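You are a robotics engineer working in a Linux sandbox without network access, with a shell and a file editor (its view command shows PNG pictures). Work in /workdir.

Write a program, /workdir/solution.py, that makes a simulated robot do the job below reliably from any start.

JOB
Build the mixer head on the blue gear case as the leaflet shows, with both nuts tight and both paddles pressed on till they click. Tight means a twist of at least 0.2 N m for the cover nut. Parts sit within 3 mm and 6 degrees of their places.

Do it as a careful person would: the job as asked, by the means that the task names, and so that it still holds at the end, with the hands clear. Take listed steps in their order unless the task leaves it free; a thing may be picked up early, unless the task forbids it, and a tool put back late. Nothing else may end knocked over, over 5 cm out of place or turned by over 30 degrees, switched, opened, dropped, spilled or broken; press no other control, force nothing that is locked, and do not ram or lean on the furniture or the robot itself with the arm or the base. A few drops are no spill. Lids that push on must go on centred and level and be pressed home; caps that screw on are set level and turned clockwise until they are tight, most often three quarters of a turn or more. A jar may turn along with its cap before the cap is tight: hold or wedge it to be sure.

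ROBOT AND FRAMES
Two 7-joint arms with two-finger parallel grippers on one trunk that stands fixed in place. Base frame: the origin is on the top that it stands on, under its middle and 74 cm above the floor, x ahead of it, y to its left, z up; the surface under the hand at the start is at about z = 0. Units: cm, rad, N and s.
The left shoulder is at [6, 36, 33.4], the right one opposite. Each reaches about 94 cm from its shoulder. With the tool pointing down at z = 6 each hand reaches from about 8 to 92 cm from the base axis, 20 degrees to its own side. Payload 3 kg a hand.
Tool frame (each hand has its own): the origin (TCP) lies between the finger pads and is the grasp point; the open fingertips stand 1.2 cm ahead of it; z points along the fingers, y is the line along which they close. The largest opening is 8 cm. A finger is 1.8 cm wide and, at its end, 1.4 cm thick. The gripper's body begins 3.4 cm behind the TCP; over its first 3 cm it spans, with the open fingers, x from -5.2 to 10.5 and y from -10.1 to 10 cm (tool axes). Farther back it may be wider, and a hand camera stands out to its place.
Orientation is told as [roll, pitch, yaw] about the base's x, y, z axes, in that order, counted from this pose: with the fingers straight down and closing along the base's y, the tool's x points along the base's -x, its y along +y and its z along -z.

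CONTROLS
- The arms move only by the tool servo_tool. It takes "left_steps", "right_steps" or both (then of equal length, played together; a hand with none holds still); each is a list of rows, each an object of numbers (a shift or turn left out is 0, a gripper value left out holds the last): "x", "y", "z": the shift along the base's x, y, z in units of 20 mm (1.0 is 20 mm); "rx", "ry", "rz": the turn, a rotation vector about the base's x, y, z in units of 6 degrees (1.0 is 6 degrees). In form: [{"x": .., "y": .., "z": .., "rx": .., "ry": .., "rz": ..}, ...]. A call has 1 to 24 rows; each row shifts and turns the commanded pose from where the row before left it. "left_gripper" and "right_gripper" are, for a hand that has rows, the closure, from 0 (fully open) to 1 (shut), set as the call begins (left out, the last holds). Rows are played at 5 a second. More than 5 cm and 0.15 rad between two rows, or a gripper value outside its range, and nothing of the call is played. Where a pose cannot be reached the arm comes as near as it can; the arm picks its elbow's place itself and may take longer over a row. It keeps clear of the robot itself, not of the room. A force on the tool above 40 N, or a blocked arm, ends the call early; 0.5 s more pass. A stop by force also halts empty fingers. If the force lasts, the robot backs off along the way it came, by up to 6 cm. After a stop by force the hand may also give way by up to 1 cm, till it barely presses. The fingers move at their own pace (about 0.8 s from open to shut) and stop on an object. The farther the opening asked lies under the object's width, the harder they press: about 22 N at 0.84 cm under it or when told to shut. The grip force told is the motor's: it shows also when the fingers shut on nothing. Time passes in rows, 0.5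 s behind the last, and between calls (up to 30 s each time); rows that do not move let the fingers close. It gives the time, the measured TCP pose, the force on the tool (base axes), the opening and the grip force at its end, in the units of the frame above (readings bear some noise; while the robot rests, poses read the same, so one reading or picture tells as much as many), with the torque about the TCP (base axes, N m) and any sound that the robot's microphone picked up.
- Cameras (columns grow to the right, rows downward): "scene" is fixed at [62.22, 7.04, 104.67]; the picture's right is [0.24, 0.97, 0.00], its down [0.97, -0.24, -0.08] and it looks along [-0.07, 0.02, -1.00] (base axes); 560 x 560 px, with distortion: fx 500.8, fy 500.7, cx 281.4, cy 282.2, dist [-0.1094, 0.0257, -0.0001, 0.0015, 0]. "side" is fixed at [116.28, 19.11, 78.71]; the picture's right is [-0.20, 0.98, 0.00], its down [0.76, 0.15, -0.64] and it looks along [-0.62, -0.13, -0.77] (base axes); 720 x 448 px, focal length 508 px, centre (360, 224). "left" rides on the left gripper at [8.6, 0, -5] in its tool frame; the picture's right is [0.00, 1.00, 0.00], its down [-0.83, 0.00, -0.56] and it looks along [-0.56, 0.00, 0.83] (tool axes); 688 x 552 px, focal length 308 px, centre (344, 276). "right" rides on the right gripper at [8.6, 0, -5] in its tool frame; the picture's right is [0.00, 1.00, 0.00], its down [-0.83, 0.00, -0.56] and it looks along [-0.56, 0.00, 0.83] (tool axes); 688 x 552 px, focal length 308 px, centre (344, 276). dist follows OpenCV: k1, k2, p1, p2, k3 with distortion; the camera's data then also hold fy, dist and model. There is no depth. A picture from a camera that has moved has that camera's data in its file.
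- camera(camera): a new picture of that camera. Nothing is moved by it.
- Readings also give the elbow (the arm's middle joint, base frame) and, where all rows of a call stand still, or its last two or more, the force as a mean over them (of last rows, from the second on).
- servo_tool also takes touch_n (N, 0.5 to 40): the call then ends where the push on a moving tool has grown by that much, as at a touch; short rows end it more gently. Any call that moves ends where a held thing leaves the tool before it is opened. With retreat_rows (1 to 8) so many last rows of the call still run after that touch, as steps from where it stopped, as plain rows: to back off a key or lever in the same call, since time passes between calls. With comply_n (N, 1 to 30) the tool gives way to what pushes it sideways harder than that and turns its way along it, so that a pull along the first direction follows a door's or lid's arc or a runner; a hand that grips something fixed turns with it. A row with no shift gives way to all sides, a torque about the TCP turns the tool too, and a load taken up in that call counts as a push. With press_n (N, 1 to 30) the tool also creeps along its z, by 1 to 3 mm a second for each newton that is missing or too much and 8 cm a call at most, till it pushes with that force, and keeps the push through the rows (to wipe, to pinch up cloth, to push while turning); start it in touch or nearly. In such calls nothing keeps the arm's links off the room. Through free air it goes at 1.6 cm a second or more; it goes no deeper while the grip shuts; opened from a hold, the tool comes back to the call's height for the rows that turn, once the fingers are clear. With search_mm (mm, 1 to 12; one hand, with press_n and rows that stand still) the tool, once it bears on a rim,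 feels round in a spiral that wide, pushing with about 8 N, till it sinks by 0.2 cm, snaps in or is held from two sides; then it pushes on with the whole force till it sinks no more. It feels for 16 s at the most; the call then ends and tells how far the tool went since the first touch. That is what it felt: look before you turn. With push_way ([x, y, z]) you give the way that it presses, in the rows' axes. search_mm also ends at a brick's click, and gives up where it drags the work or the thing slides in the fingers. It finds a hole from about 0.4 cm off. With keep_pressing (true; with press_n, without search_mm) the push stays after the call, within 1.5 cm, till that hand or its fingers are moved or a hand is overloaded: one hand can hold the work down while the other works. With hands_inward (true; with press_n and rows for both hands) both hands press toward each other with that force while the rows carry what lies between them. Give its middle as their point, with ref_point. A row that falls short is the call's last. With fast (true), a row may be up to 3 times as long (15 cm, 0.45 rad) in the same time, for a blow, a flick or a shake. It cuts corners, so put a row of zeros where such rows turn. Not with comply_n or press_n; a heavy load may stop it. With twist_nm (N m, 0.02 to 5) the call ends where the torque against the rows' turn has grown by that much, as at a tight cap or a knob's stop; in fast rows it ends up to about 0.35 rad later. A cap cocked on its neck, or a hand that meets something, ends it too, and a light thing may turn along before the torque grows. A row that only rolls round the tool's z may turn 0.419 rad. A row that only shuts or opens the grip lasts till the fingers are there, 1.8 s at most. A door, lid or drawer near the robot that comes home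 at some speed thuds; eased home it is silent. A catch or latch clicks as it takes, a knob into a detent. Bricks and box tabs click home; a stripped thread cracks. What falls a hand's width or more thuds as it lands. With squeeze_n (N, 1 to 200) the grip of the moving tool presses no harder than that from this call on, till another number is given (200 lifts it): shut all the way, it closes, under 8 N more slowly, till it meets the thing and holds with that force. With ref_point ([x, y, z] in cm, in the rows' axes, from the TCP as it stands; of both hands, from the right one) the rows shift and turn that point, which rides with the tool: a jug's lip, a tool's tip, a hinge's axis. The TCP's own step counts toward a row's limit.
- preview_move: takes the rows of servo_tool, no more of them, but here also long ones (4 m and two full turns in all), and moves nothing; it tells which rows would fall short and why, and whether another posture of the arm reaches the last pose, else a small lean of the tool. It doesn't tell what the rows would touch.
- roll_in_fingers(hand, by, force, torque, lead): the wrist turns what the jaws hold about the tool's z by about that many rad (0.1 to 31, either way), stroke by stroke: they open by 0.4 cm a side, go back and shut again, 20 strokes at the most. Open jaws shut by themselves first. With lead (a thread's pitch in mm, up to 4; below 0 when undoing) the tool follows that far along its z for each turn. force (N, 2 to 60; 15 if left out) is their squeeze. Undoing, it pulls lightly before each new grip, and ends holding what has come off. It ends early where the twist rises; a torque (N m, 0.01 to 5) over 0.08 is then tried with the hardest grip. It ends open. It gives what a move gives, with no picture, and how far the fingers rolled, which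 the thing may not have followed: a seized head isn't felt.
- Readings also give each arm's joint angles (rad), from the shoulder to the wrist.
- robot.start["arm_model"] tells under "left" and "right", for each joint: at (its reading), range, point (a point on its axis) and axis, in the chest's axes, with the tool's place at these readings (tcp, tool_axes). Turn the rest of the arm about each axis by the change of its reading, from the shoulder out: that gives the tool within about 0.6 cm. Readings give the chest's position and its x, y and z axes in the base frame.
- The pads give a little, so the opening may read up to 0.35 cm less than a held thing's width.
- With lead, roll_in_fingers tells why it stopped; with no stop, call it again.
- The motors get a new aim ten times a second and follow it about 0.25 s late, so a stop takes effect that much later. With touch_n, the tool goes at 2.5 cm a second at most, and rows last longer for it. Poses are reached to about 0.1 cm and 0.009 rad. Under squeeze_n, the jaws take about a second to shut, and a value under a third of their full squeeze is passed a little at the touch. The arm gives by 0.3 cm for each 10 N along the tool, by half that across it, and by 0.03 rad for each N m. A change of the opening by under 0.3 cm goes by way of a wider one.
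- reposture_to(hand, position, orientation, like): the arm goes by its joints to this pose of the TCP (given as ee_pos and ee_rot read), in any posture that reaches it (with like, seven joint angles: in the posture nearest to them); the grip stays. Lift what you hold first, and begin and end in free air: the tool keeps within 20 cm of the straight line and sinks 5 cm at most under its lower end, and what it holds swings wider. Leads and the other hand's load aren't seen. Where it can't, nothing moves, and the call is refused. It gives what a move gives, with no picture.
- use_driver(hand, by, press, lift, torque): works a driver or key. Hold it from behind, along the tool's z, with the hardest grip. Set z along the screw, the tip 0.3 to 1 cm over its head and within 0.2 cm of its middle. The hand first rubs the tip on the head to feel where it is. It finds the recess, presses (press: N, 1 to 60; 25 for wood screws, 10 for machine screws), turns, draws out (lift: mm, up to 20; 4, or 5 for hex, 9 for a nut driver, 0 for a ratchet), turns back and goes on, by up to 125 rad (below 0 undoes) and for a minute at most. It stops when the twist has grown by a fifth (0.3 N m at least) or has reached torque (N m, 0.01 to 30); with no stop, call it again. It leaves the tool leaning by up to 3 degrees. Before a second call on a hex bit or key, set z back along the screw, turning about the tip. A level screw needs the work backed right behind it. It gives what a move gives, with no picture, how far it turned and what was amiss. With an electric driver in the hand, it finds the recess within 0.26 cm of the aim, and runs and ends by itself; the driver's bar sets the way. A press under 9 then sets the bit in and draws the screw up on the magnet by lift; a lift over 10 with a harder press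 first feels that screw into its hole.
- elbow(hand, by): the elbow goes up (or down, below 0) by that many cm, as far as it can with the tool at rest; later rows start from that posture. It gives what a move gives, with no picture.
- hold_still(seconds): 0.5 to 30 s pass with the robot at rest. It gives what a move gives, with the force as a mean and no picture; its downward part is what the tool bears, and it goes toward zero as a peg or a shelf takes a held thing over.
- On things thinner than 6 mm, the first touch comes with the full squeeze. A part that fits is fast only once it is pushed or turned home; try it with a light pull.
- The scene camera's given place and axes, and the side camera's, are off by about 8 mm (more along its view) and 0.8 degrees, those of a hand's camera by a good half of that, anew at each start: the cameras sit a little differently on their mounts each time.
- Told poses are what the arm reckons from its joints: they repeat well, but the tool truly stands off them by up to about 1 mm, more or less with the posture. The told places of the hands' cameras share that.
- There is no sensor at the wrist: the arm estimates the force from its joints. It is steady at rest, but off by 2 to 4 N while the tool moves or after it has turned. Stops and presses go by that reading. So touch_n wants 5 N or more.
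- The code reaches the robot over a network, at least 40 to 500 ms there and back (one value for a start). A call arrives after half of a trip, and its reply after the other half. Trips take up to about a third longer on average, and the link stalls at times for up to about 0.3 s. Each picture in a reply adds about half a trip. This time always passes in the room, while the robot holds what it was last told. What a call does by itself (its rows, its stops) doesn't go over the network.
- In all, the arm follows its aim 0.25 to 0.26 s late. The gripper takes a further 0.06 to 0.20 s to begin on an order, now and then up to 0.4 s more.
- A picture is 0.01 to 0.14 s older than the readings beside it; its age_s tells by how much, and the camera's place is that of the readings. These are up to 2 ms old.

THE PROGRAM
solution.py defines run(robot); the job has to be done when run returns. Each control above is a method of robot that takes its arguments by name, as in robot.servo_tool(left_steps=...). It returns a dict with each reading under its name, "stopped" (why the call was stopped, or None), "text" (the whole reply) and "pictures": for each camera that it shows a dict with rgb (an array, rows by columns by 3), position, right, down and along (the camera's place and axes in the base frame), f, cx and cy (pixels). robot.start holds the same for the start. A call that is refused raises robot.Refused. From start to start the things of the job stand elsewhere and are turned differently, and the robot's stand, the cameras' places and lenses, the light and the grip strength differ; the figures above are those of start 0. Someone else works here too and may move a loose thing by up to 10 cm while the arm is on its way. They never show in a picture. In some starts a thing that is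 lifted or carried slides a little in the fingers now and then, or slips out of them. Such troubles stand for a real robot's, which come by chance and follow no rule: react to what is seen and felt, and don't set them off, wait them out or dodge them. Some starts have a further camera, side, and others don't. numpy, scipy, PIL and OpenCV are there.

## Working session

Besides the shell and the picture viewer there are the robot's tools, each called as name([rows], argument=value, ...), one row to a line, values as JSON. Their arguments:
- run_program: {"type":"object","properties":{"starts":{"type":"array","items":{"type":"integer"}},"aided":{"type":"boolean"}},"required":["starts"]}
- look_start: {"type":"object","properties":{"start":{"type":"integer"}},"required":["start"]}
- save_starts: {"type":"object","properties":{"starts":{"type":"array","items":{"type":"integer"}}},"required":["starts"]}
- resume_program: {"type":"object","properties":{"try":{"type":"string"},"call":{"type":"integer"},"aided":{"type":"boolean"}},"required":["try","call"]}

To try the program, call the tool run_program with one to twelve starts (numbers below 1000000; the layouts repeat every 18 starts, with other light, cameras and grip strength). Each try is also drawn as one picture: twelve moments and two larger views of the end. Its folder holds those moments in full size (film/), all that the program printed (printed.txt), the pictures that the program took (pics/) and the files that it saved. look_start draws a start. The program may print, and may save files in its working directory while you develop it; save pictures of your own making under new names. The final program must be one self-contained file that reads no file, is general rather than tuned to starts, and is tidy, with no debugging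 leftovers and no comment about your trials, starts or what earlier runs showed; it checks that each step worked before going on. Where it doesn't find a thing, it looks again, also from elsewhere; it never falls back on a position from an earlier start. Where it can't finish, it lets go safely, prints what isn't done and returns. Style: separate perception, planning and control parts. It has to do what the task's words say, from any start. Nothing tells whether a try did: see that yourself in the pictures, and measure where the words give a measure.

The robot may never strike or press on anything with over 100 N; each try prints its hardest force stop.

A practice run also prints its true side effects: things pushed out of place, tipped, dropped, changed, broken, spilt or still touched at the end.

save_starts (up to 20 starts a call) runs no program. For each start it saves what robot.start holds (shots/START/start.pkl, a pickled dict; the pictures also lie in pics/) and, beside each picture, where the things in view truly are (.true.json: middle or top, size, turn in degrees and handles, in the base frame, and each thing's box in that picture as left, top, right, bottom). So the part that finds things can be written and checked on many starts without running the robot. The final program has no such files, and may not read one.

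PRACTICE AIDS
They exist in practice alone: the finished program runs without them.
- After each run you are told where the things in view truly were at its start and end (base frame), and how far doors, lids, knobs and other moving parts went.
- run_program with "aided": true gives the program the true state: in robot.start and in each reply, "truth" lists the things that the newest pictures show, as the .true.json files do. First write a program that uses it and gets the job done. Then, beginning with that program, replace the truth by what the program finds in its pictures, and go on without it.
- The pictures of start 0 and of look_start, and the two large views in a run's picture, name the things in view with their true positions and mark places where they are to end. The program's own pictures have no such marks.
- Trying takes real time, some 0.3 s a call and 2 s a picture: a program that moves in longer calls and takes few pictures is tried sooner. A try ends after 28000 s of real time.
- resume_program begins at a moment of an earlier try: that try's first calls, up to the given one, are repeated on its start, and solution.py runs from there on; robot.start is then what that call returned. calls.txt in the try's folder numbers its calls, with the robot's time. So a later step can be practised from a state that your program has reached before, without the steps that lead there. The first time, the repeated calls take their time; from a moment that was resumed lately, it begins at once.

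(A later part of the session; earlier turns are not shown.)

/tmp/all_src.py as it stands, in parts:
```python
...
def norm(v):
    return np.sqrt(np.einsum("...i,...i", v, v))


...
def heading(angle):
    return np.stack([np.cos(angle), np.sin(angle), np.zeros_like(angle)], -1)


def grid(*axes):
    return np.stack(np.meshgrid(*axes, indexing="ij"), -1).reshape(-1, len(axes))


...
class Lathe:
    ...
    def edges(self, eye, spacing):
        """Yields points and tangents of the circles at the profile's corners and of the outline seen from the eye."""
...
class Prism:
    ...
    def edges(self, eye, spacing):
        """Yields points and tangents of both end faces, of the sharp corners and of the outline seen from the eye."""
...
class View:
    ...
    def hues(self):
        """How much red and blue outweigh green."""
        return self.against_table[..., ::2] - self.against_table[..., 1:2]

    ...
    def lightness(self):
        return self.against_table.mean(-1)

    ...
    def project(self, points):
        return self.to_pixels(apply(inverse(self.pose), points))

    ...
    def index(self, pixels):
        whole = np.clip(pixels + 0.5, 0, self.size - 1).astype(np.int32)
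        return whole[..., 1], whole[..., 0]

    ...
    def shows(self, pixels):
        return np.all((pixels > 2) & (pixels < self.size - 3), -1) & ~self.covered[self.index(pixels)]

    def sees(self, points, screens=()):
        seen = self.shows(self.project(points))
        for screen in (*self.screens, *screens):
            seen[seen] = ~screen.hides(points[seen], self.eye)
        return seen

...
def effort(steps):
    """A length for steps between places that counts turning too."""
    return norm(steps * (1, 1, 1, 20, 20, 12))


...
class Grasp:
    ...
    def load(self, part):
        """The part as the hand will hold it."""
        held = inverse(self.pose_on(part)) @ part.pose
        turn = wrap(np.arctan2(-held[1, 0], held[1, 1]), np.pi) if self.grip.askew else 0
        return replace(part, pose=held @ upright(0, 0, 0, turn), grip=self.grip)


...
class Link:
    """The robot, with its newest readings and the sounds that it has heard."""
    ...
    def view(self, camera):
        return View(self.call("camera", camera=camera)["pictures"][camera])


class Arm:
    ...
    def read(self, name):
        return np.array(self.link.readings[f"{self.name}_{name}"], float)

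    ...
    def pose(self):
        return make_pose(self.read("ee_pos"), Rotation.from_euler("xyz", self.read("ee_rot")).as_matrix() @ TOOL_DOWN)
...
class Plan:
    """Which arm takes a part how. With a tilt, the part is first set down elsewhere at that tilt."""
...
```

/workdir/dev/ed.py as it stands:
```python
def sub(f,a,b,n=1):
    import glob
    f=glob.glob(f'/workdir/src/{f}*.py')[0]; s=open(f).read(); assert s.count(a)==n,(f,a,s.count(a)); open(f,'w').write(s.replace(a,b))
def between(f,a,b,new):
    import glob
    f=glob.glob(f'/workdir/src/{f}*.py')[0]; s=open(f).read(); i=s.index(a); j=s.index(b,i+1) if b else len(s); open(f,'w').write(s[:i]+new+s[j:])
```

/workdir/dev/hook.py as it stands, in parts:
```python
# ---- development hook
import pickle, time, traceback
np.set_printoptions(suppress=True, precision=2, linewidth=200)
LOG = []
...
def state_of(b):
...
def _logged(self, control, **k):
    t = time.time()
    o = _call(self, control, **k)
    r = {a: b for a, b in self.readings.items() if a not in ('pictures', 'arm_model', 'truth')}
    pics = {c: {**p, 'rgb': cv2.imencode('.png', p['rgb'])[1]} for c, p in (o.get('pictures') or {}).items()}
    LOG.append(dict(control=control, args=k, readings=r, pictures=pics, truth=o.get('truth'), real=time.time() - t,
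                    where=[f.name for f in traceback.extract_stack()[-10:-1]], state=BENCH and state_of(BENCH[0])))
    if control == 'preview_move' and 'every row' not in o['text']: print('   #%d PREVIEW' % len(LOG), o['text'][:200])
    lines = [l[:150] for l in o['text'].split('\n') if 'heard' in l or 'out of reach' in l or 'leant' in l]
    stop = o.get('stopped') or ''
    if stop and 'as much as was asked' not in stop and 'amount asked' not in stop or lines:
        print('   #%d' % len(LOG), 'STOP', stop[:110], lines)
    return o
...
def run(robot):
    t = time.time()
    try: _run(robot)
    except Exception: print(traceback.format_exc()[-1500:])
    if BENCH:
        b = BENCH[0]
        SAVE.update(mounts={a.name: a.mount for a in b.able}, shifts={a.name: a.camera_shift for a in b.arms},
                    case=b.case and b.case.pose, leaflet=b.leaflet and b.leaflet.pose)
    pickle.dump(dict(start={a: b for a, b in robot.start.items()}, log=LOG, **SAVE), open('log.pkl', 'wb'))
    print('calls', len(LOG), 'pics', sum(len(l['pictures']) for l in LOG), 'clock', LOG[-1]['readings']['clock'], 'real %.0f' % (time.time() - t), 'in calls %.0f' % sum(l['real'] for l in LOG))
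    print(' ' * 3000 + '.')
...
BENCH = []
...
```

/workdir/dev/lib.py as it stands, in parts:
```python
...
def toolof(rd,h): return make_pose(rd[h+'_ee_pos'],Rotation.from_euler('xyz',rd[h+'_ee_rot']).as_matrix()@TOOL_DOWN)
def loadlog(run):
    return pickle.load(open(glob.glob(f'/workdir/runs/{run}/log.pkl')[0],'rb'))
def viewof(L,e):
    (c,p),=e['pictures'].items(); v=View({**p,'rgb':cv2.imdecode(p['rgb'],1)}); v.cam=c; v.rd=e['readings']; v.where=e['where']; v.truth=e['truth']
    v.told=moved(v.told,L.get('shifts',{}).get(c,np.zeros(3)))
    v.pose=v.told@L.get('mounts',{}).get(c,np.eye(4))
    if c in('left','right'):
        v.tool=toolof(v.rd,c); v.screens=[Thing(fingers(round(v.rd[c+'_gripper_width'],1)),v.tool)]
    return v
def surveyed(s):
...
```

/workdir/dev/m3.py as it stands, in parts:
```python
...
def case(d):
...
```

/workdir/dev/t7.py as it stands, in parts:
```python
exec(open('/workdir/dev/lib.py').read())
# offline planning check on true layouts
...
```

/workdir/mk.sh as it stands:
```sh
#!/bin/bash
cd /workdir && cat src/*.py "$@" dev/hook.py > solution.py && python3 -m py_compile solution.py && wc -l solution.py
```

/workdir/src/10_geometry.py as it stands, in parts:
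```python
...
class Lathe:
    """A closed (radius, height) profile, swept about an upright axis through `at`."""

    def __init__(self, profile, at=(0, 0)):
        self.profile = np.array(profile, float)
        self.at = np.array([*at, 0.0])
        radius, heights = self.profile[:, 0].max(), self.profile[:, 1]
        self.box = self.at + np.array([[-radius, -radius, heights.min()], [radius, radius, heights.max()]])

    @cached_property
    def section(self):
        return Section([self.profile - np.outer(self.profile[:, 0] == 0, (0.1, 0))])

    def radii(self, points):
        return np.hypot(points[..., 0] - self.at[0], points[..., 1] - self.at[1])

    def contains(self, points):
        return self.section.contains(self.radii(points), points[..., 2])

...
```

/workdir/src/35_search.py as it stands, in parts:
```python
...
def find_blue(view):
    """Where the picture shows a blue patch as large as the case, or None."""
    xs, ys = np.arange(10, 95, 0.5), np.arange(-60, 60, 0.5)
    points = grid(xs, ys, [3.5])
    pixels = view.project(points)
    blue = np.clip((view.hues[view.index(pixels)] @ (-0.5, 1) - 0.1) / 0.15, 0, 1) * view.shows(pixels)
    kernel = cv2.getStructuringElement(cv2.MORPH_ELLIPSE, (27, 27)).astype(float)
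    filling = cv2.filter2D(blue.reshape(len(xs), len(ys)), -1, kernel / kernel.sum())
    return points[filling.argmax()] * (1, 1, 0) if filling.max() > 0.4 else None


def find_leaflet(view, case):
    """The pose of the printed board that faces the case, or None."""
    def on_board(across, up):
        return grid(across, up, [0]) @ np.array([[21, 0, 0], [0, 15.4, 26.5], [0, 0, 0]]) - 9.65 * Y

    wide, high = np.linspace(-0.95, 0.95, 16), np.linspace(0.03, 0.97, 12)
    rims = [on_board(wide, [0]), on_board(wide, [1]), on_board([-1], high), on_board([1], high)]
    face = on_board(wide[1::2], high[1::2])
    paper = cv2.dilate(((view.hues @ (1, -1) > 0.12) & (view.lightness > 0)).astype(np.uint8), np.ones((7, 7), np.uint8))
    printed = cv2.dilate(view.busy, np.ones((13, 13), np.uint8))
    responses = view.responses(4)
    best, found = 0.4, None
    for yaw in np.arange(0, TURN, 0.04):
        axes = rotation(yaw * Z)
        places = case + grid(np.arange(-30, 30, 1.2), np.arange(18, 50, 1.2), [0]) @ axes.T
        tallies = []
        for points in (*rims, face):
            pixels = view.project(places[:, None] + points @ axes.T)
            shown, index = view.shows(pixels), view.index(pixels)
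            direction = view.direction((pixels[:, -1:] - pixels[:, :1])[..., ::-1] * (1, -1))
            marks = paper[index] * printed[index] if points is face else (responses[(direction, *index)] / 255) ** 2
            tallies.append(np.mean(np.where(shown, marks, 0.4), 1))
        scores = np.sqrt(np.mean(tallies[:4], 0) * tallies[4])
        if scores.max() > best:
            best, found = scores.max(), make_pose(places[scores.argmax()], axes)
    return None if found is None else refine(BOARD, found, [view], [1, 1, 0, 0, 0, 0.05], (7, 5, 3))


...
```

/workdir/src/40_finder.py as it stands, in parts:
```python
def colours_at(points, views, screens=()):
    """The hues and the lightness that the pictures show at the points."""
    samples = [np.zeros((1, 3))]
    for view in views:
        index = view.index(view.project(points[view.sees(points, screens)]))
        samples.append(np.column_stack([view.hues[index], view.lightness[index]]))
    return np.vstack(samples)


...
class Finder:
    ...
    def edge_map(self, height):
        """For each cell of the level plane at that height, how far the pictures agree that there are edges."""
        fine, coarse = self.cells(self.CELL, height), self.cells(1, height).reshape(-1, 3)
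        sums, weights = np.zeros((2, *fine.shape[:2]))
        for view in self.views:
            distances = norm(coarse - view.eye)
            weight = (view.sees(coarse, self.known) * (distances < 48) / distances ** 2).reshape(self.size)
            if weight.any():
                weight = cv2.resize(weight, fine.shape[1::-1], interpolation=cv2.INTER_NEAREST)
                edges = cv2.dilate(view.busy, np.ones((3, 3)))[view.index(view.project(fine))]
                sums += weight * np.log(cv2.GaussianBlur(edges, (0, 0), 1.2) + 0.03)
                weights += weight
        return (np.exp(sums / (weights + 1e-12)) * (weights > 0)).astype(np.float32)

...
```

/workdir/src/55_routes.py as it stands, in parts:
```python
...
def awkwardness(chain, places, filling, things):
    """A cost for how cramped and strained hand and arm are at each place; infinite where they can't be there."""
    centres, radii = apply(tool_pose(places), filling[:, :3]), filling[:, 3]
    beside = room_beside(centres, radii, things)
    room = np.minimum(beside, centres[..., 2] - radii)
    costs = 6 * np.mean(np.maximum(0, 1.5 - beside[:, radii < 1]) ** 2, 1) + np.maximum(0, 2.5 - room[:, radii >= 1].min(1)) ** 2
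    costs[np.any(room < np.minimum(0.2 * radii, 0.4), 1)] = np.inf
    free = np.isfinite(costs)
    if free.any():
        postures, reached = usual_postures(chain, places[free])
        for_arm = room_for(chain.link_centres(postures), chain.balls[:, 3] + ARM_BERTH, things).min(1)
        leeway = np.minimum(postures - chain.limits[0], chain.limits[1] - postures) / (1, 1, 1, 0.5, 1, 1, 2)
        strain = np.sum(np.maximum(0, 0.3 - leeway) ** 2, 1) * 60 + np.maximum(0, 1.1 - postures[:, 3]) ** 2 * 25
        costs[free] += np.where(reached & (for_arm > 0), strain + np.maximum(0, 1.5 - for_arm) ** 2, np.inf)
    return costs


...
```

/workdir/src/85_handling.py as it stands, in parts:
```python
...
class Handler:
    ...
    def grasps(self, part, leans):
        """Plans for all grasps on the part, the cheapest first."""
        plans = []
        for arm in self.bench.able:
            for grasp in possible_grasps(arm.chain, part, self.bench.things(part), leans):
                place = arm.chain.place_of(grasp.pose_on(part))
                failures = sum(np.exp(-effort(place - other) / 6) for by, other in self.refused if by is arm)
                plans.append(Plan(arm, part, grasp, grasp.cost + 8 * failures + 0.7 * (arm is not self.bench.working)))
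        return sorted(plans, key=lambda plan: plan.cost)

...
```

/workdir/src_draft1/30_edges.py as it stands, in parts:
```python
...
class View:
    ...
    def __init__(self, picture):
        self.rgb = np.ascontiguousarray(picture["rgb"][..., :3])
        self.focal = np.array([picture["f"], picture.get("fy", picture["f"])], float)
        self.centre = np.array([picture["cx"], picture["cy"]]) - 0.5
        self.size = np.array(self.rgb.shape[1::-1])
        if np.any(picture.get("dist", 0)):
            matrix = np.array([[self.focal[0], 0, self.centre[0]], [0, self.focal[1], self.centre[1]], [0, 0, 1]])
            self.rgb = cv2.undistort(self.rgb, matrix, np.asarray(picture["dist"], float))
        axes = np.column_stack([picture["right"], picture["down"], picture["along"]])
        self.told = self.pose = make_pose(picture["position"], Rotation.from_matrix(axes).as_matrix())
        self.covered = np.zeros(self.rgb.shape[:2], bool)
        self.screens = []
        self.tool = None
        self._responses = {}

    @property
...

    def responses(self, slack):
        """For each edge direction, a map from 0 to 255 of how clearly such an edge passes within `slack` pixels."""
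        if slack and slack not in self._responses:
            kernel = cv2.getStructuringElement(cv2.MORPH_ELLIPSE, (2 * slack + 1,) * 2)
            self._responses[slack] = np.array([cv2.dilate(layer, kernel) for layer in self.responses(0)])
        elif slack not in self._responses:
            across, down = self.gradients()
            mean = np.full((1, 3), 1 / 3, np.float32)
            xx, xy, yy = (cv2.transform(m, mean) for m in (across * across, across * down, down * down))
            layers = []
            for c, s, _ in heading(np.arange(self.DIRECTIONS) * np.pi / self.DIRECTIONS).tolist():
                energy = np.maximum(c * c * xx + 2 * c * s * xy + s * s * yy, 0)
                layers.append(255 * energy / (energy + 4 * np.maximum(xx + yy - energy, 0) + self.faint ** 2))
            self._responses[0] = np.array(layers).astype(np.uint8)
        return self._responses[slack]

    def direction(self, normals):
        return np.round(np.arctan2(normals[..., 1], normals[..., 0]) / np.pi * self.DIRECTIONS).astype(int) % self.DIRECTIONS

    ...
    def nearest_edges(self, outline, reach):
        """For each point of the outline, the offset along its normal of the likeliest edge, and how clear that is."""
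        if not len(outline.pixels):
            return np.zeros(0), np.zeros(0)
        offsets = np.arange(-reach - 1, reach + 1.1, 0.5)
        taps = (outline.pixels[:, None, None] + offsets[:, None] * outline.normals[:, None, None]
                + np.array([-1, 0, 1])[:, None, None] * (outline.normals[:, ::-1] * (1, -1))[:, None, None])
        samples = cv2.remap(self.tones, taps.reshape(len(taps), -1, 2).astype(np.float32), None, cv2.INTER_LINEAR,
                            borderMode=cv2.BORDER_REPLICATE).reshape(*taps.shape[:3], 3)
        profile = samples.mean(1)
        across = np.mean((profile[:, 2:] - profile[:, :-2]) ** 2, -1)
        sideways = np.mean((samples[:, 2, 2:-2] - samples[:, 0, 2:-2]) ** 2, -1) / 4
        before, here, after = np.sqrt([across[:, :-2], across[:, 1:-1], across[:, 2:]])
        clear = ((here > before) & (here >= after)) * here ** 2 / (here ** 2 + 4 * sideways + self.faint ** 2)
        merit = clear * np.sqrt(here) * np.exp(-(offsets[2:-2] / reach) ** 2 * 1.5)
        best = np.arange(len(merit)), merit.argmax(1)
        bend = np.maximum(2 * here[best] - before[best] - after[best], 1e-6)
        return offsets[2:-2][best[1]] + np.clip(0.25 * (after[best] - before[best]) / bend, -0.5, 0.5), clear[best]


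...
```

```bash
cd /workdir && export OMP_NUM_THREADS=1 && python3 - <<'E'
exec(open('dev/ed.py').read())
sub('30',"        self._responses = {}\n","")
between('30',"    @cached_property\n    def tones","    @cached_property\n    def faint",'''    @lru_cache(6)
    def tones(self):
        """The colours on a scale on which edges in the dark count about as much as edges in the light."""
        return cv2.GaussianBlur(20 * np.sqrt(self.rgb.astype(np.float32) + 8), (0, 0), 0.6)

    @cached_property
    def blurred(self):
        return cv2.GaussianBlur(self.rgb, (0, 0), 0.8)

    @cached_property
    def table_colour(self):
        pixels = self.project(grid(np.arange(5, 90, 1.5), np.arange(-25, 25, 1.5), [0]))
        samples = self.blurred[self.index(pixels[self.shows(pixels)])] + 6.0
        samples = samples[np.ptp(np.log(samples), axis=1) < 0.3]
        return np.median(samples if len(samples) > 20 else self.blurred.reshape(-1, 3) + 6.0, 0)

    def colours(self, index):
        """How much red and blue outweigh green, and the lightness: logarithms, counted from those of the table."""
        logs = np.log((self.blurred[index] + 6.0) / self.table_colour)
        return logs @ np.array([[1, 0, 1 / 3], [-1, -1, 1 / 3], [0, 1, 1 / 3]])

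    def busy(self):
        """From 0 where the picture is plain to 1 on clear edges."""
        return np.clip(self.responses(0).max(0).astype(np.float32) / 100 - 1.3, 0, 1)

    def gradients(self):
        return [cv2.Sobel(self.tones(), cv2.CV_32F, dx, 1 - dx, scale=1 / 8) for dx in (1, 0)]

''')
between('30',"    def responses","    def direction",'''    @lru_cache(20)
    def responses(self, slack):
        """For each edge direction, a map from 0 to 255 of how clearly such an edge passes within `slack` pixels."""
        if slack:
            kernel = cv2.getStructuringElement(cv2.MORPH_ELLIPSE, (2 * slack + 1,) * 2)
            return np.array([cv2.dilate(layer, kernel) for layer in self.responses(0)])
        across, down = self.gradients()
        mean = np.full((1, 3), 1 / 3, np.float32)
        xx, xy, yy = (cv2.transform(m, mean) for m in (across * across, across * down, down * down))
        layers = np.zeros((self.DIRECTIONS, *xx.shape), np.uint8)
        for layer, (c, s, _) in zip(layers, heading(np.arange(self.DIRECTIONS) * np.pi / self.DIRECTIONS).tolist()):
            energy = np.maximum(c * c * xx + 2 * c * s * xy + s * s * yy, 0)
            layer[:] = 255 * energy / (energy + 4 * np.maximum(xx + yy - energy, 0) + self.faint ** 2)
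        return layers

''')
sub('30',"cv2.remap(self.tones,","cv2.remap(self.tones(),")
sub('35',"view.hues[view.index(pixels)] @ (-0.5, 1)","view.colours(view.index(pixels)) @ (-0.5, 1, 0)")
sub('35',"    paper = cv2.dilate(((view.hues @ (1, -1) > 0.12) & (view.lightness > 0)).astype(np.uint8), np.ones((7, 7), np.uint8))",
"    red, blue, lightness = np.moveaxis(view.colours(...), -1, 0)\n    paper = cv2.dilate(((red > blue + 0.12) & (lightness > 0)).astype(np.uint8), np.ones((7, 7), np.uint8))")
sub('35',"view.busy,","view.busy(),")
sub('40',"view.busy,","view.busy(),")
sub('40',"""        index = view.index(view.project(points[view.sees(points, screens)]))
        samples.append(np.column_stack([view.hues[index], view.lightness[index]]))
""","""        samples.append(view.colours(view.index(view.project(points[view.sees(points, screens)]))))
""")
# planner: keep off the other arm
sub('55',"""    costs[np.any(room <""","""    costs += np.maximum(0, 23 - norm((places[:, :3] - chain.shoulder * (1, -1, 1))[:, :2]))
    costs[np.any(room <""")
sub('85',"""                failures = sum(np.exp(-effort(place - other) / 6) for by, other in self.refused if by is arm)
                plans.append(Plan(arm, part, grasp, grasp.cost + 8 * failures + 0.7 * (arm is not self.bench.working)))""",
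"""                failed = sum(6 * np.exp(-effort(place - other) / 6) + 3 * np.exp(-norm((place - other)[:2]) / 6)
                             for by, other in self.refused if by is arm)
                plans.append(Plan(arm, part, grasp, grasp.cost + failed + 0.7 * (arm is not self.bench.working)))""")
s=open('dev/hook.py').read().replace("state=BENCH and state_of(BENCH[0])","state=state_of(BENCH[0]) if BENCH else None")
s=s.replace("print('   #%d PREVIEW' % len(LOG), o['text'][:200])","print('   #%d PREVIEW' % len(LOG), o['text'][18:100])")
s=s.replace("import pickle, time, traceback","import pickle, time, traceback, resource").replace("'in calls %.0f' % sum(l['real'] for l in LOG))","'in calls %.0f' % sum(l['real'] for l in LOG), 'cpu %.0f' % time.process_time(), 'MB', resource.getrusage(0).ru_maxrss // 1000)")
open('dev/hook.py','w').write(s)
E
python3 -c "
import resource,sys,time
sys.argv=['x','3']; t=time.time()
exec(open('dev/t6.py').read().replace('    T=truth','    print(resource.getrusage(0).ru_maxrss/1e3);T=truth').replace('    b=Bench','    print(resource.getrusage(0).ru_maxrss/1e3);b=Bench')); print(resource.getrusage(0).ru_maxrss/1e3,'MB')"; python3 -c "
import resource,sys,time
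sys.argv=['x','2']; t=time.time()
exec(open('dev/t7.py').read()); print(resource.getrusage(0).ru_maxrss/1e3,'MB')"
```

```text
152.768
349.12
3 14 26s bronze  0.72; bronze  0.73; cover n 0.66; cover n 0.74; gear co 0.64; mixing  0.64; mixing  0.66 tilt 1.58; paddle  0.60; planet  0.48; planet  0.61; sealing 0.75; shaft s 0.79; shaft s 0.79; sun gea 0.54 
    wrong [(0.35, 'planet ', '[11. 10.  3.]'), (0.21, 'mixing ', '[32.  5.  4.]'), (0.19, 'planet ', '[31.  6.  2.]')]
349.12 MB
2 19s l5.5 [bush [ 20. -24.] r lean 40 c4.7 tilt 0] r3.3 r0.4 r0.1 [gear [ 8. -7.] r lean 35 c3.8 tilt 0] r0.2 [ring [ 8. 20.] l lean 35 c5.7 tilt 0] l4.1 l2.1 l2.0 l2.9 r5.0 r7.9 r0.0 r0.0
155.116 MB
```

```bash
cd /workdir && python3 - <<'E'
exec(open('dev/ed.py').read())
sub('30',"@lru_cache(6)","@lru_cache(5)")
sub('30',"@lru_cache(20)","@lru_cache(14)")
E
cat > dev/hook.py <<'E'


# ---- development hook
import pickle, time, traceback, resource
np.set_printoptions(suppress=True, precision=2, linewidth=200)
LOG = []
OUT = open('log.seq', 'wb')
_call = Link.call
def state_of(b):
    return dict(case=b.case and b.case.pose.copy(), parts=[(p.kind.name, p.pose.copy(), p.fitted) for p in b.parts],
                loads={a.name: a.load and (a.load.kind.name, a.load.pose.copy()) for a in b.arms},
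                aims={a.name: a.aim for a in b.arms}, mounts={a.name: a.mount for a in b.able},
                shifts={a.name: a.camera_shift for a in b.arms}, leaflet=b.leaflet and b.leaflet.pose)
def _logged(self, control, **k):
    t = time.time()
    o = _call(self, control, **k)
    r = {a: b for a, b in self.readings.items() if a not in ('pictures', 'arm_model', 'truth')}
    pics = {c: {**p, 'rgb': cv2.imencode('.png', p['rgb'])[1]} for c, p in (o.get('pictures') or {}).items()}
    LOG.append((r['clock'], time.time() - t))
    pickle.dump(dict(control=control, args=k, readings=r, pictures=pics, truth=o.get('truth'),
                     where=[f.name for f in traceback.extract_stack()[-12:-1]], state=state_of(BENCH[0]) if BENCH else None), OUT)
    OUT.flush()
    if control == 'preview_move' and 'every row' not in o['text']: print('   #%d PREVIEW' % len(LOG), o['text'][18:100])
    lines = [l[:150] for l in o['text'].split('\n') if 'heard' in l or 'out of reach' in l or 'leant' in l]
    stop = o.get('stopped') or ''
    if stop and 'as much as was asked' not in stop and 'amount asked' not in stop or lines:
        print('   #%d' % len(LOG), 'STOP', stop[:110], lines)
    return o
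Link.call = _logged
_run = run
def run(robot):
    t = time.time()
    pickle.dump(dict(robot.start), OUT)
    try: _run(robot)
    except Exception: print('CRASH', traceback.format_exc()[-1500:])
    print('calls', len(LOG), 'clock', LOG[-1][0], 'real %.0f' % (time.time() - t), 'in calls %.0f' % sum(l[1] for l in LOG), 'cpu %.0f' % time.process_time(), 'MB', resource.getrusage(0).ru_maxrss // 1000)
    print(' ' * 3000 + '.')
BENCH = []
def note(*a):
    if isinstance(a[0], Bench): BENCH.append(a[0]); return
    print('#%d %.0fs' % (len(LOG), LOG[-1][0]), *a, flush=True)
E
python3 - <<'E'
s=open('/workdir/dev/lib.py').read()
s=s.replace("""def loadlog(run):
""","""def loadlog(run):
    fs=glob.glob(f'/workdir/runs/{run}/log.seq')
    if fs:
        f=open(fs[0],'rb'); st=pickle.load(f); log=[]
        while True:
            try: log.append(pickle.load(f))
            except Exception: break
        return dict(start=st,log=log,**{k:log[-1]['state'][k] for k in ('mounts','shifts','case','leaflet')})
""")
open('/workdir/dev/lib.py','w').write(s)
E
cat > dev/n1.py <<'E'
exec(open('/workdir/dev/lib.py').read())
for r in sys.argv[1:]:
    L=loadlog(r); print('==',r); prev=None; out=[]; tot=0; last=''
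    for i,e in enumerate(L['log']):
        rd=e['readings']; w=e['where']
        if e['pictures'] and ('screw_on' in w or prev is not None or ('line_up' in w and any(l and l[0]=='cover nut' for l in e['state']['loads'].values()))):
            h=list(e['pictures'])[0]
            n=sorted([t for t in e['truth'] if t['name']=='cover nut'],key=lambda t:norm(np.array(t['centre'])[:2]-rd[h+'_ee_pos'][:2]))
            if n and norm(np.array(n[0]['centre'])[:2]-rd[h+'_ee_pos'][:2])<2:
                y=n[0]['yaw']
                if prev is not None: d=(prev-y+30)%360-30; tot+=d; out.append(f'{last}>{d:.0f}')
                prev=y
            else: out.append(last+'>?')
            if 'inspect' in w or 'line_up' not in w and 'screw_on' not in w: print('#%d'%i,'g%.0f'%g,' '.join(out),'total',tot); prev=None; out=[]; tot=0
        elif w[-2:]==['turn','play']:
            h='left' if 'left_steps' in e['args'] else 'right'
            t=-sum(s['rz'] for s in e['args'][h+'_steps'])*6; g=rd[h+'_grip_force']
            last=('T' if 'tighten' in w else '')+'%.0f'%t+('(%.2f%s)'%(rd[h+'_moment'][2],'*' if rd['stopped'] else '') if 'tighten' in w else '')
E
cat > dev/sum.sh <<'E'
#!/bin/bash
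cd /workdir; for d in runs/$1_start*; do echo "== $d $(grep -c PREVIEW $d/printed.txt) previews"; grep -E "SETBACK|STOP.*(limit|left the|block|reach)|searched|found|PLAN.*[0-9]$|CRASH|Gave|built|^calls|Error" $d/printed.txt | sed 's/; the commanded.*//; s/(the readings.*//' | cut -c1-170; done
E
chmod +x dev/sum.sh; ./mk.sh
```

```text
2187 solution.py
```

run_program(starts=[1,3,4,8,12,15,16,5], aided=true)

```text
start 1: the program ran to its end; ended at 1041 s after 565 calls; force stops 0; side effects: none; picture: runs/022_start1/film.png
truly, at the start (base frame, cm): sun gear middle [85.0, 10.3, 1.8], turned -165.0 degrees; bronze bush middle [67.5, -17.5, 0.8], turned 38.0 degrees; planet gear middle [78.1, -5.1, 2.8], turned 176.0 degrees; shaft seal middle [11.2, 12.3, 0.5], turned 132.0 degrees; bronze bush middle [44.0, 11.9, 0.8], turned -52.0 degrees; planet gear middle [76.6, 2.5, 2.8], turned -39.0 degrees; shaft seal middle [1.7, -8.3, 0.5], turned -46.0 degrees; sealing ring middle [61.8, 13.9, 0.4], turned -63.0 degrees; gear cover middle [26.3, -8.4, 1.1], turned 179.0 degrees; cover nut middle [31.1, 6.3, 0.9], turned 42.0 degrees; mixing paddle middle [22.0, 13.0, 3.6], turned 31.0 degrees; cover nut middle [29.5, 23.4, 0.9], turned -26.0 degrees; mixing paddle middle [37.9, 7.5, 3.6], turned -133.0 degrees; leaflet middle [54.2, -32.6, 13.3], turned -179.0 degrees
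truly, at the end (base frame, cm): sun gear middle [49.0, -2.0, 5.1], turned 90.0 degrees; bronze bush middle [45.8, -2.0, 3.8], turned 115.0 degrees; planet gear middle [52.1, -2.0, 6.1], turned -101.0 degrees; bronze bush middle [52.2, -2.0, 3.8], turned -110.0 degrees; planet gear middle [45.7, -2.0, 6.1], turned 11.0 degrees; shaft seal middle [52.1, -2.0, 6.3], turned -46.0 degrees; sealing ring middle [49.0, -2.0, 4.6], turned -108.0 degrees; gear cover middle [48.9, -2.0, 6.1], turned 180.0 degrees; cover nut middle [49.0, 2.4, 6.7], turned -143.0 degrees; mixing paddle middle [45.7, -2.0, 10.8], turned 14.0 degrees; cover nut middle [49.0, -6.4, 6.7], turned 42.0 degrees; mixing paddle middle [52.1, -2.0, 10.8], turned -169.0 degrees
                                                                                                                                                                                                                                                                                                                                                                                                                                                                                                                                                                                                                                                                                                                                                                                                                                                                                                                                                                                                                                                                                                                                                                                                                                                                                                                                                                                                                                                                                                                                                                                                                                                                                                               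                                                                                                                                                                                                                                                                                                                                                                                                                                                                                                                                                                                                                                                                                                                                                                                                                                                                                   .

start 3: the program ran to its end; ended at 315 s after 177 calls; force stops 0; side effects: none; picture: runs/022_start3/film.png
truly, at the start (base frame, cm): sun gear middle [10.5, 9.5, 1.8], turned 7.0 degrees; bronze bush middle [24.6, -15.6, 0.8], turned 108.0 degrees; planet gear middle [27.1, -3.8, 2.8], turned 71.0 degrees; shaft seal middle [16.0, -16.5, 0.5], turned -163.0 degrees; bronze bush middle [24.4, -24.8, 0.8], turned -163.0 degrees; planet gear middle [32.9, 5.0, 2.8], turned -117.0 degrees; shaft seal middle [49.8, -5.3, 0.5], turned 49.0 degrees; sealing ring middle [31.7, 25.1, 0.4], turned 0.0 degrees; gear cover middle [58.6, -20.9, 1.1], turned -31.0 degrees; cover nut middle [72.2, -26.9, 0.9], turned 130.0 degrees; mixing paddle middle [51.0, -49.7, 3.6], turned 105.0 degrees; cover nut middle [62.5, -43.8, 0.9], turned 126.0 degrees; mixing paddle middle [56.7, -27.7, 1.1], turned -30.0 degrees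; leaflet middle [62.9, 2.5, 13.3], turned -46.0 degrees; paddle holder middle [48.7, -40.0, 1.2], turned -35.0 degrees
truly, at the end (base frame, cm): sun gear middle [29.3, -29.4, 1.4], turned -151.0 degrees; bronze bush middle [35.2, -11.2, 3.8], turned 40.0 degrees; planet gear middle [27.1, -3.8, 2.8], turned 71.0 degrees; shaft seal middle [16.0, -16.5, 0.5], turned -163.0 degrees; bronze bush middle [39.7, -15.7, 3.8], turned 152.0 degrees; planet gear middle [32.9, 5.0, 2.8], turned -117.0 degrees; shaft seal middle [49.8, -5.3, 0.5], turned 49.0 degrees; sealing ring middle [31.7, 25.1, 0.4], turned 0.0 degrees; gear cover middle [58.6, -20.9, 1.1], turned -31.0 degrees; cover nut middle [72.2, -26.9, 0.9], turned 130.0 degrees; mixing paddle middle [51.0, -49.7, 3.6], turned 105.0 degrees; cover nut middle [62.5, -43.8, 0.9], turned 126.0 degrees; mixing paddle middle [56.7, -27.7, 1.1], turned -30.0 degrees; paddle holder middle [48.7, -40.0, 1.2], turned -35.0 degrees
                                                                                                                                                                                                                                                                                                                                                                                                                                                                                                                                                                                                                                                                                                                                                                                                                                                                                                                                                                                                                                                                                                                                                                                                                                                                                                                                                                                                                                                         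                                                                                                                                                                                                                                                                                                                                                                                                                                                                                                                                                                                                                                                                                                                                                                                                                                                                                                                                                                                                                                                                                                                                         .

start 4: the program ran to its end; ended at 746 s after 468 calls; force stops 0; side effects: none; picture: runs/022_start4/film.png
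truly, at the start (base frame, cm): sun gear middle [81.3, 2.7, 1.8], turned 102.0 degrees; bronze bush middle [49.2, 19.0, 0.8], turned 167.0 degrees; planet gear middle [93.4, 18.2, 2.8], turned -179.0 degrees; shaft seal middle [38.4, 20.8, 0.5], turned 99.0 degrees; bronze bush middle [71.1, -5.7, 0.8], turned 126.0 degrees; planet gear middle [68.9, 14.5, 2.8], turned 15.0 degrees; shaft seal middle [28.4, -11.1, 0.5], turned 94.0 degrees; sealing ring middle [84.3, -26.4, 0.4], turned -11.0 degrees; gear cover middle [40.6, -8.2, 1.1], turned -92.0 degrees; cover nut middle [49.8, 5.5, 0.9], turned 27.0 degrees; mixing paddle middle [16.3, 11.1, 3.6], turned -95.0 degrees; cover nut middle [28.1, -0.7, 0.9], turned -177.0 degrees; mixing paddle middle [21.2, 5.3, 4.8], turned -160.0 degrees; leaflet middle [48.6, -26.8, 13.3], turned 179.0 degrees
truly, at the end (base frame, cm): sun gear middle [59.0, -2.0, 5.1], turned -1.0 degrees; bronze bush middle [62.2, -2.0, 3.8], turned -114.0 degrees; planet gear middle [55.8, -1.9, 6.1], turned 168.0 degrees; shaft seal middle [38.4, 20.8, 0.5], turned 99.0 degrees; bronze bush middle [55.8, -2.0, 3.8], turned 113.0 degrees; planet gear middle [62.2, -2.1, 6.1], turned 78.0 degrees; shaft seal middle [28.4, -11.1, 0.5], turned 94.0 degrees; sealing ring middle [83.1, -1.9, 0.4], turned 79.0 degrees; gear cover middle [40.6, -8.2, 1.1], turned -92.0 degrees; cover nut middle [49.8, 5.5, 0.9], turned 27.0 degrees; mixing paddle middle [16.3, 11.1, 3.6], turned -95.0 degrees; cover nut middle [28.1, -0.7, 0.9], turned -177.0 degrees; mixing paddle middle [21.2, 5.3, 4.8], turned -160.0 degrees
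                                                                                                                                                                                                                                                                                                                                                                                                                                                                                                                                                                                                                                                                                                                                                                                                                                                                                                                                                                                                                                                                                                                                                                                                                                                                                                                                                                                                                                                                                                                                                                                                                                                                                                                                                                                                                                                                                                                                                                                                                                                                                                                                                                                                                                                                                                                                                                                                                                                                                                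                                                                                                  .

start 8: the program ran to its end; ended at 1045 s after 565 calls; force stops 0; side effects: none; picture: runs/022_start8/film.png
truly, at the start (base frame, cm): sun gear middle [7.1, -11.4, 1.8], turned -98.0 degrees; bronze bush middle [25.0, 5.8, 0.8], turned -54.0 degrees; planet gear middle [20.3, -5.5, 2.8], turned 137.0 degrees; shaft seal middle [60.0, -5.9, 0.5], turned -147.0 degrees; bronze bush middle [46.0, -10.3, 0.8], turned -10.0 degrees; planet gear middle [29.0, 14.3, 2.8], turned 29.0 degrees; shaft seal middle [81.7, 3.0, 0.5], turned 45.0 degrees; sealing ring middle [15.7, 19.3, 0.4], turned 22.0 degrees; gear cover middle [58.6, 5.8, 1.1], turned 78.0 degrees; cover nut middle [67.3, -20.2, 0.9], turned 90.0 degrees; mixing paddle middle [76.6, 9.4, 3.6], turned 58.0 degrees; cover nut middle [57.9, -16.7, 0.9], turned 78.0 degrees; mixing paddle middle [65.8, -4.1, 0.9], turned -125.0 degrees; leaflet middle [47.2, 29.1, 13.3], turned 2.0 degrees; paddle holder middle [76.2, -8.0, 1.2], turned -14.0 degrees
truly, at the end (base frame, cm): sun gear middle [41.0, 2.0, 5.1], turned -179.0 degrees; bronze bush middle [44.2, 2.0, 3.8], turned -76.0 degrees; planet gear middle [43.7, -0.4, 4.4], turned -62.0 degrees; shaft seal middle [60.0, -5.9, 0.5], turned -147.0 degrees; bronze bush middle [37.8, 2.0, 3.8], turned 24.0 degrees; planet gear middle [44.9, -17.9, 2.8], turned -158.0 degrees; shaft seal middle [81.7, 3.0, 0.5], turned 45.0 degrees; sealing ring middle [15.7, 19.3, 0.4], turned 22.0 degrees; gear cover middle [58.6, 5.8, 1.1], turned 78.0 degrees; cover nut middle [67.3, -20.2, 0.9], turned 90.0 degrees; mixing paddle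 middle [76.6, 9.4, 3.6], turned 58.0 degrees; cover nut middle [57.9, -16.7, 0.9], turned 78.0 degrees; mixing paddle middle [65.8, -4.1, 0.9], turned -125.0 degrees
                                                                                                                                                                                                                                                                                                                                                                                                                                                                                                                                                                                                                                                                                                                                                                                                                                                                                                                                                                                                                                                                                                                                                                                                                                                                                                                                                                                                                                                                                                                                                                                                                                                                                                                                                                                                                                                                                                                                                                                                                                                                                                                                                                                                                                                                                                                         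                                                                                                                                                                                                                                                                         .

start 12: the program ran to its end; ended at 1012 s after 597 calls; force stops 0; side effects: none; picture: runs/022_start12/film.png
truly, at the start (base frame, cm): sun gear middle [34.8, 20.6, 1.8], turned 138.0 degrees; bronze bush middle [37.2, 6.4, 0.8], turned -80.0 degrees; planet gear middle [23.1, 11.2, 2.8], turned 1.0 degrees; shaft seal middle [89.7, -11.4, 0.5], turned -118.0 degrees; bronze bush middle [14.0, -0.3, 0.8], turned 164.0 degrees; planet gear middle [23.9, -14.8, 2.8], turned -81.0 degrees; shaft seal middle [57.9, -16.5, 0.5], turned 174.0 degrees; sealing ring middle [39.1, -10.9, 0.4], turned -135.0 degrees; gear cover middle [65.6, 4.8, 1.1], turned -53.0 degrees; cover nut middle [72.0, -14.7, 0.9], turned -34.0 degrees; mixing paddle middle [90.2, 9.8, 3.6], turned 43.0 degrees; cover nut middle [42.7, 12.4, 0.9], turned 53.0 degrees; mixing paddle middle [75.2, -7.8, 3.6], turned 25.0 degrees; leaflet middle [63.3, 29.6, 13.3], turned -10.0 degrees
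truly, at the end (base frame, cm): sun gear middle [51.0, 2.0, 5.1], turned 180.0 degrees; bronze bush middle [54.2, 2.0, 3.8], turned -91.0 degrees; planet gear middle [47.9, 2.0, 6.1], turned -33.0 degrees; shaft seal middle [47.9, 2.0, 6.3], turned -118.0 degrees; bronze bush middle [47.8, 2.0, 3.8], turned -151.0 degrees; planet gear middle [54.3, 2.0, 6.1], turned -79.0 degrees; shaft seal middle [54.2, 2.0, 6.3], turned 128.0 degrees; sealing ring middle [50.9, 2.0, 4.6], turned -134.0 degrees; gear cover middle [51.1, 1.9, 6.1], turned 0.0 degrees; cover nut middle [51.0, 6.4, 6.7], turned -126.0 degrees; mixing paddle middle [47.9, 2.0, 10.8], turned -167.0 degrees; cover nut middle [51.0, -2.4, 6.7], turned -68.0 degrees; mixing paddle middle [54.3, 2.0, 10.8], turned 13.0 degrees
                                                                                                                                                                                                                                                                                                                                                                                                                                                                                                                                                                                                                                                                                                                                                                                                                                                                                                                                                                                                                                                                                                                                                                                                                                                                                                                                                                                                                                                                                                                                                                                                                                                              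                                                                                                                                                                                                                                                                                                                                                                                                                                                                                                                                                                                                                                                                                                                                                                                                                                                                                                                                    .

start 15: the program ran to its end; ended at 1117 s after 686 calls; force stops 0; side effects: none; picture: runs/022_start15/film.png
truly, at the start (base frame, cm): sun gear middle [11.1, -20.7, 1.8], turned 62.0 degrees; bronze bush middle [9.9, -12.3, 0.8], turned -109.0 degrees; planet gear middle [27.7, 9.5, 2.8], turned 48.0 degrees; shaft seal middle [50.3, -18.7, 0.5], turned 137.0 degrees; bronze bush middle [31.3, -15.1, 0.8], turned -45.0 degrees; planet gear middle [8.2, -4.5, 2.8], turned -67.0 degrees; shaft seal middle [40.8, -18.1, 0.5], turned 60.0 degrees; sealing ring middle [6.7, 21.3, 0.4], turned 19.0 degrees; gear cover middle [60.3, 7.4, 1.1], turned -140.0 degrees; cover nut middle [42.4, 18.2, 0.9], turned 122.0 degrees; mixing paddle middle [63.7, -10.0, 3.6], turned -119.0 degrees; cover nut middle [82.1, -6.4, 0.9], turned 12.0 degrees; mixing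 paddle middle [73.8, 12.9, 3.6], turned -75.0 degrees; leaflet middle [39.0, 32.3, 13.3], turned 3.0 degrees; paddle holder middle [76.0, 0.0, 1.2], turned 0.0 degrees
truly, at the end (base frame, cm): sun gear middle [41.0, 2.0, 5.1], turned 91.0 degrees; bronze bush middle [37.8, 2.0, 3.8], turned 143.0 degrees; planet gear middle [44.3, 2.0, 6.1], turned 34.0 degrees; shaft seal middle [50.3, -18.7, 0.5], turned 137.0 degrees; bronze bush middle [44.2, 2.0, 3.8], turned -76.0 degrees; planet gear middle [37.8, 2.0, 6.1], turned 11.0 degrees; shaft seal middle [40.8, -18.1, 0.5], turned 60.0 degrees; sealing ring middle [40.9, 2.0, 4.6], turned 167.0 degrees; gear cover middle [41.0, 1.9, 6.1], turned 180.0 degrees; cover nut middle [41.0, 6.4, 6.7], turned -133.0 degrees; mixing paddle middle [63.7, -10.0, 3.6], turned -119.0 degrees; cover nut middle [56.9, 6.1, 1.2], turned -120.0 degrees; mixing paddle middle [73.8, 12.9, 3.6], turned -75.0 degrees
                                                                                                                                                                                                                                                                                                                                                                                                                                                                                                                                                                                                                                                                                                                                                                                                                                                                                                                                                                                                                                                                                                                                                                                                                                                                                                                                                                                                                                                                                    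                                                                                                                                                                                                                                                                                                                                                                                                                                                                                                                                                                                                                                                                                                                                                                                                                                                                                                                                                                                                                                                                                                              .

start 16: the program ran to its end; ended at 955 s after 561 calls; force stops 0; side effects: none; picture: runs/022_start16/film.png
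truly, at the start (base frame, cm): sun gear middle [55.9, -12.9, 1.8], turned 20.0 degrees; bronze bush middle [50.7, 13.6, 0.8], turned -169.0 degrees; planet gear middle [41.9, -2.5, 2.8], turned 73.0 degrees; shaft seal middle [82.8, -16.9, 0.5], turned -10.0 degrees; bronze bush middle [46.9, -14.4, 0.8], turned -176.0 degrees; planet gear middle [23.9, -14.8, 2.8], turned 75.0 degrees; shaft seal middle [84.9, -22.6, 0.5], turned -133.0 degrees; sealing ring middle [20.0, -2.8, 0.4], turned 1.0 degrees; gear cover middle [71.4, -13.1, 1.1], turned -96.0 degrees; cover nut middle [63.4, 15.0, 0.9], turned -92.0 degrees; mixing paddle middle [84.9, 8.5, 3.6], turned -155.0 degrees; cover nut middle [68.8, -1.8, 0.9], turned 161.0 degrees; mixing paddle middle [72.9, 16.2, 3.6], turned -27.0 degrees; leaflet middle [52.5, 31.2, 13.3], turned 2.0 degrees
truly, at the end (base frame, cm): sun gear middle [56.0, 2.0, 5.1], turned 0.0 degrees; bronze bush middle [52.8, 2.0, 3.8], turned -124.0 degrees; planet gear middle [59.1, 2.0, 6.1], turned 57.0 degrees; shaft seal middle [59.1, 2.0, 6.3], turned -76.0 degrees; bronze bush middle [59.2, 2.0, 3.8], turned -177.0 degrees; planet gear middle [52.8, 2.0, 6.1], turned 101.0 degrees; shaft seal middle [52.7, 2.0, 6.3], turned -24.0 degrees; sealing ring middle [56.0, 2.0, 4.6], turned 103.0 degrees; gear cover middle [55.9, 1.9, 6.1], turned -180.0 degrees; cover nut middle [56.0, -2.4, 6.7], turned -94.0 degrees; mixing paddle middle [52.8, 2.0, 10.8], turned -169.0 degrees; cover nut middle [56.0, 6.4, 6.7], turned 166.0 degrees; mixing paddle middle [59.1, 2.0, 10.8], turned 11.0 degrees
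                                                                                                                                                                                                                                                                                                                                                                                                                                                                                                                                                                                                                                                                                                                                                                                                                                                                                                                                                                                                                                                                                                                                                                                                                                                                                                                                                                                                                                                                                                                                                                                                                                                                                                                                                                                                                                                                                                                                                                                                                                                                                                                                                                                                                                                                                                                                                                                                                                                                                                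                                                                                                  .

start 5: the program ran to its end; ended at 1074 s after 591 calls; force stops 0; side effects: none; picture: runs/022_start5/film.png
truly, at the start (base frame, cm): sun gear middle [31.9, -11.2, 1.8], turned -18.0 degrees; bronze bush middle [40.8, -12.4, 0.8], turned 46.0 degrees; planet gear middle [7.6, -4.9, 2.8], turned 111.0 degrees; shaft seal middle [75.4, -11.9, 0.5], turned -140.0 degrees; bronze bush middle [21.8, -15.6, 0.8], turned -157.0 degrees; planet gear middle [25.3, -9.9, 2.8], turned 70.0 degrees; shaft seal middle [46.9, -17.2, 0.5], turned -39.0 degrees; sealing ring middle [15.6, 13.8, 0.4], turned -156.0 degrees; gear cover middle [62.9, 2.9, 1.1], turned 48.0 degrees; cover nut middle [38.6, -17.4, 0.9], turned 91.0 degrees; mixing paddle middle [86.0, 5.1, 3.6], turned -84.0 degrees; cover nut middle [65.1, -16.0, 0.9], turned 92.0 degrees; mixing paddle middle [57.1, -11.0, 3.6], turned -132.0 degrees; leaflet middle [48.9, 31.1, 13.3], turned -5.0 degrees; paddle holder middle [81.0, 0.0, 1.2], turned 0.0 degrees
truly, at the end (base frame, cm): sun gear middle [46.0, 2.0, 5.1], turned 0.0 degrees; bronze bush middle [49.2, 2.0, 3.8], turned 13.0 degrees; planet gear middle [42.8, 1.9, 6.1], turned 100.0 degrees; shaft seal middle [42.8, 1.9, 6.3], turned -161.0 degrees; bronze bush middle [42.8, 2.0, 3.8], turned 180.0 degrees; planet gear middle [49.2, 2.0, 6.1], turned 79.0 degrees; shaft seal middle [49.2, 1.9, 6.3], turned -84.0 degrees; sealing ring middle [46.0, 1.9, 4.6], turned -167.0 degrees; gear cover middle [46.0, 1.9, 6.1], turned 1.0 degrees; cover nut middle [46.0, 6.4, 6.7], turned -150.0 degrees; mixing paddle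 middle [42.8, 1.9, 10.8], turned -167.0 degrees; cover nut middle [46.0, -2.4, 6.7], turned 152.0 degrees; mixing paddle middle [49.2, 2.0, 10.8], turned -169.0 degrees
                                                                                                                                                                                                                                                                                                                                                                                                                                                                                                                                                                                                                                                                                                                                                                                                                                                                                                                                                                                                                                                                                                                                                                                                                                                                                                                                                                                                                                                                                                                                                                                                                                                                                                                                                                                                                                                                                                                                                                                                                                                                                                                                                                                                                                                                                                                      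                                                                                                                                                                                                                                                                            .
```

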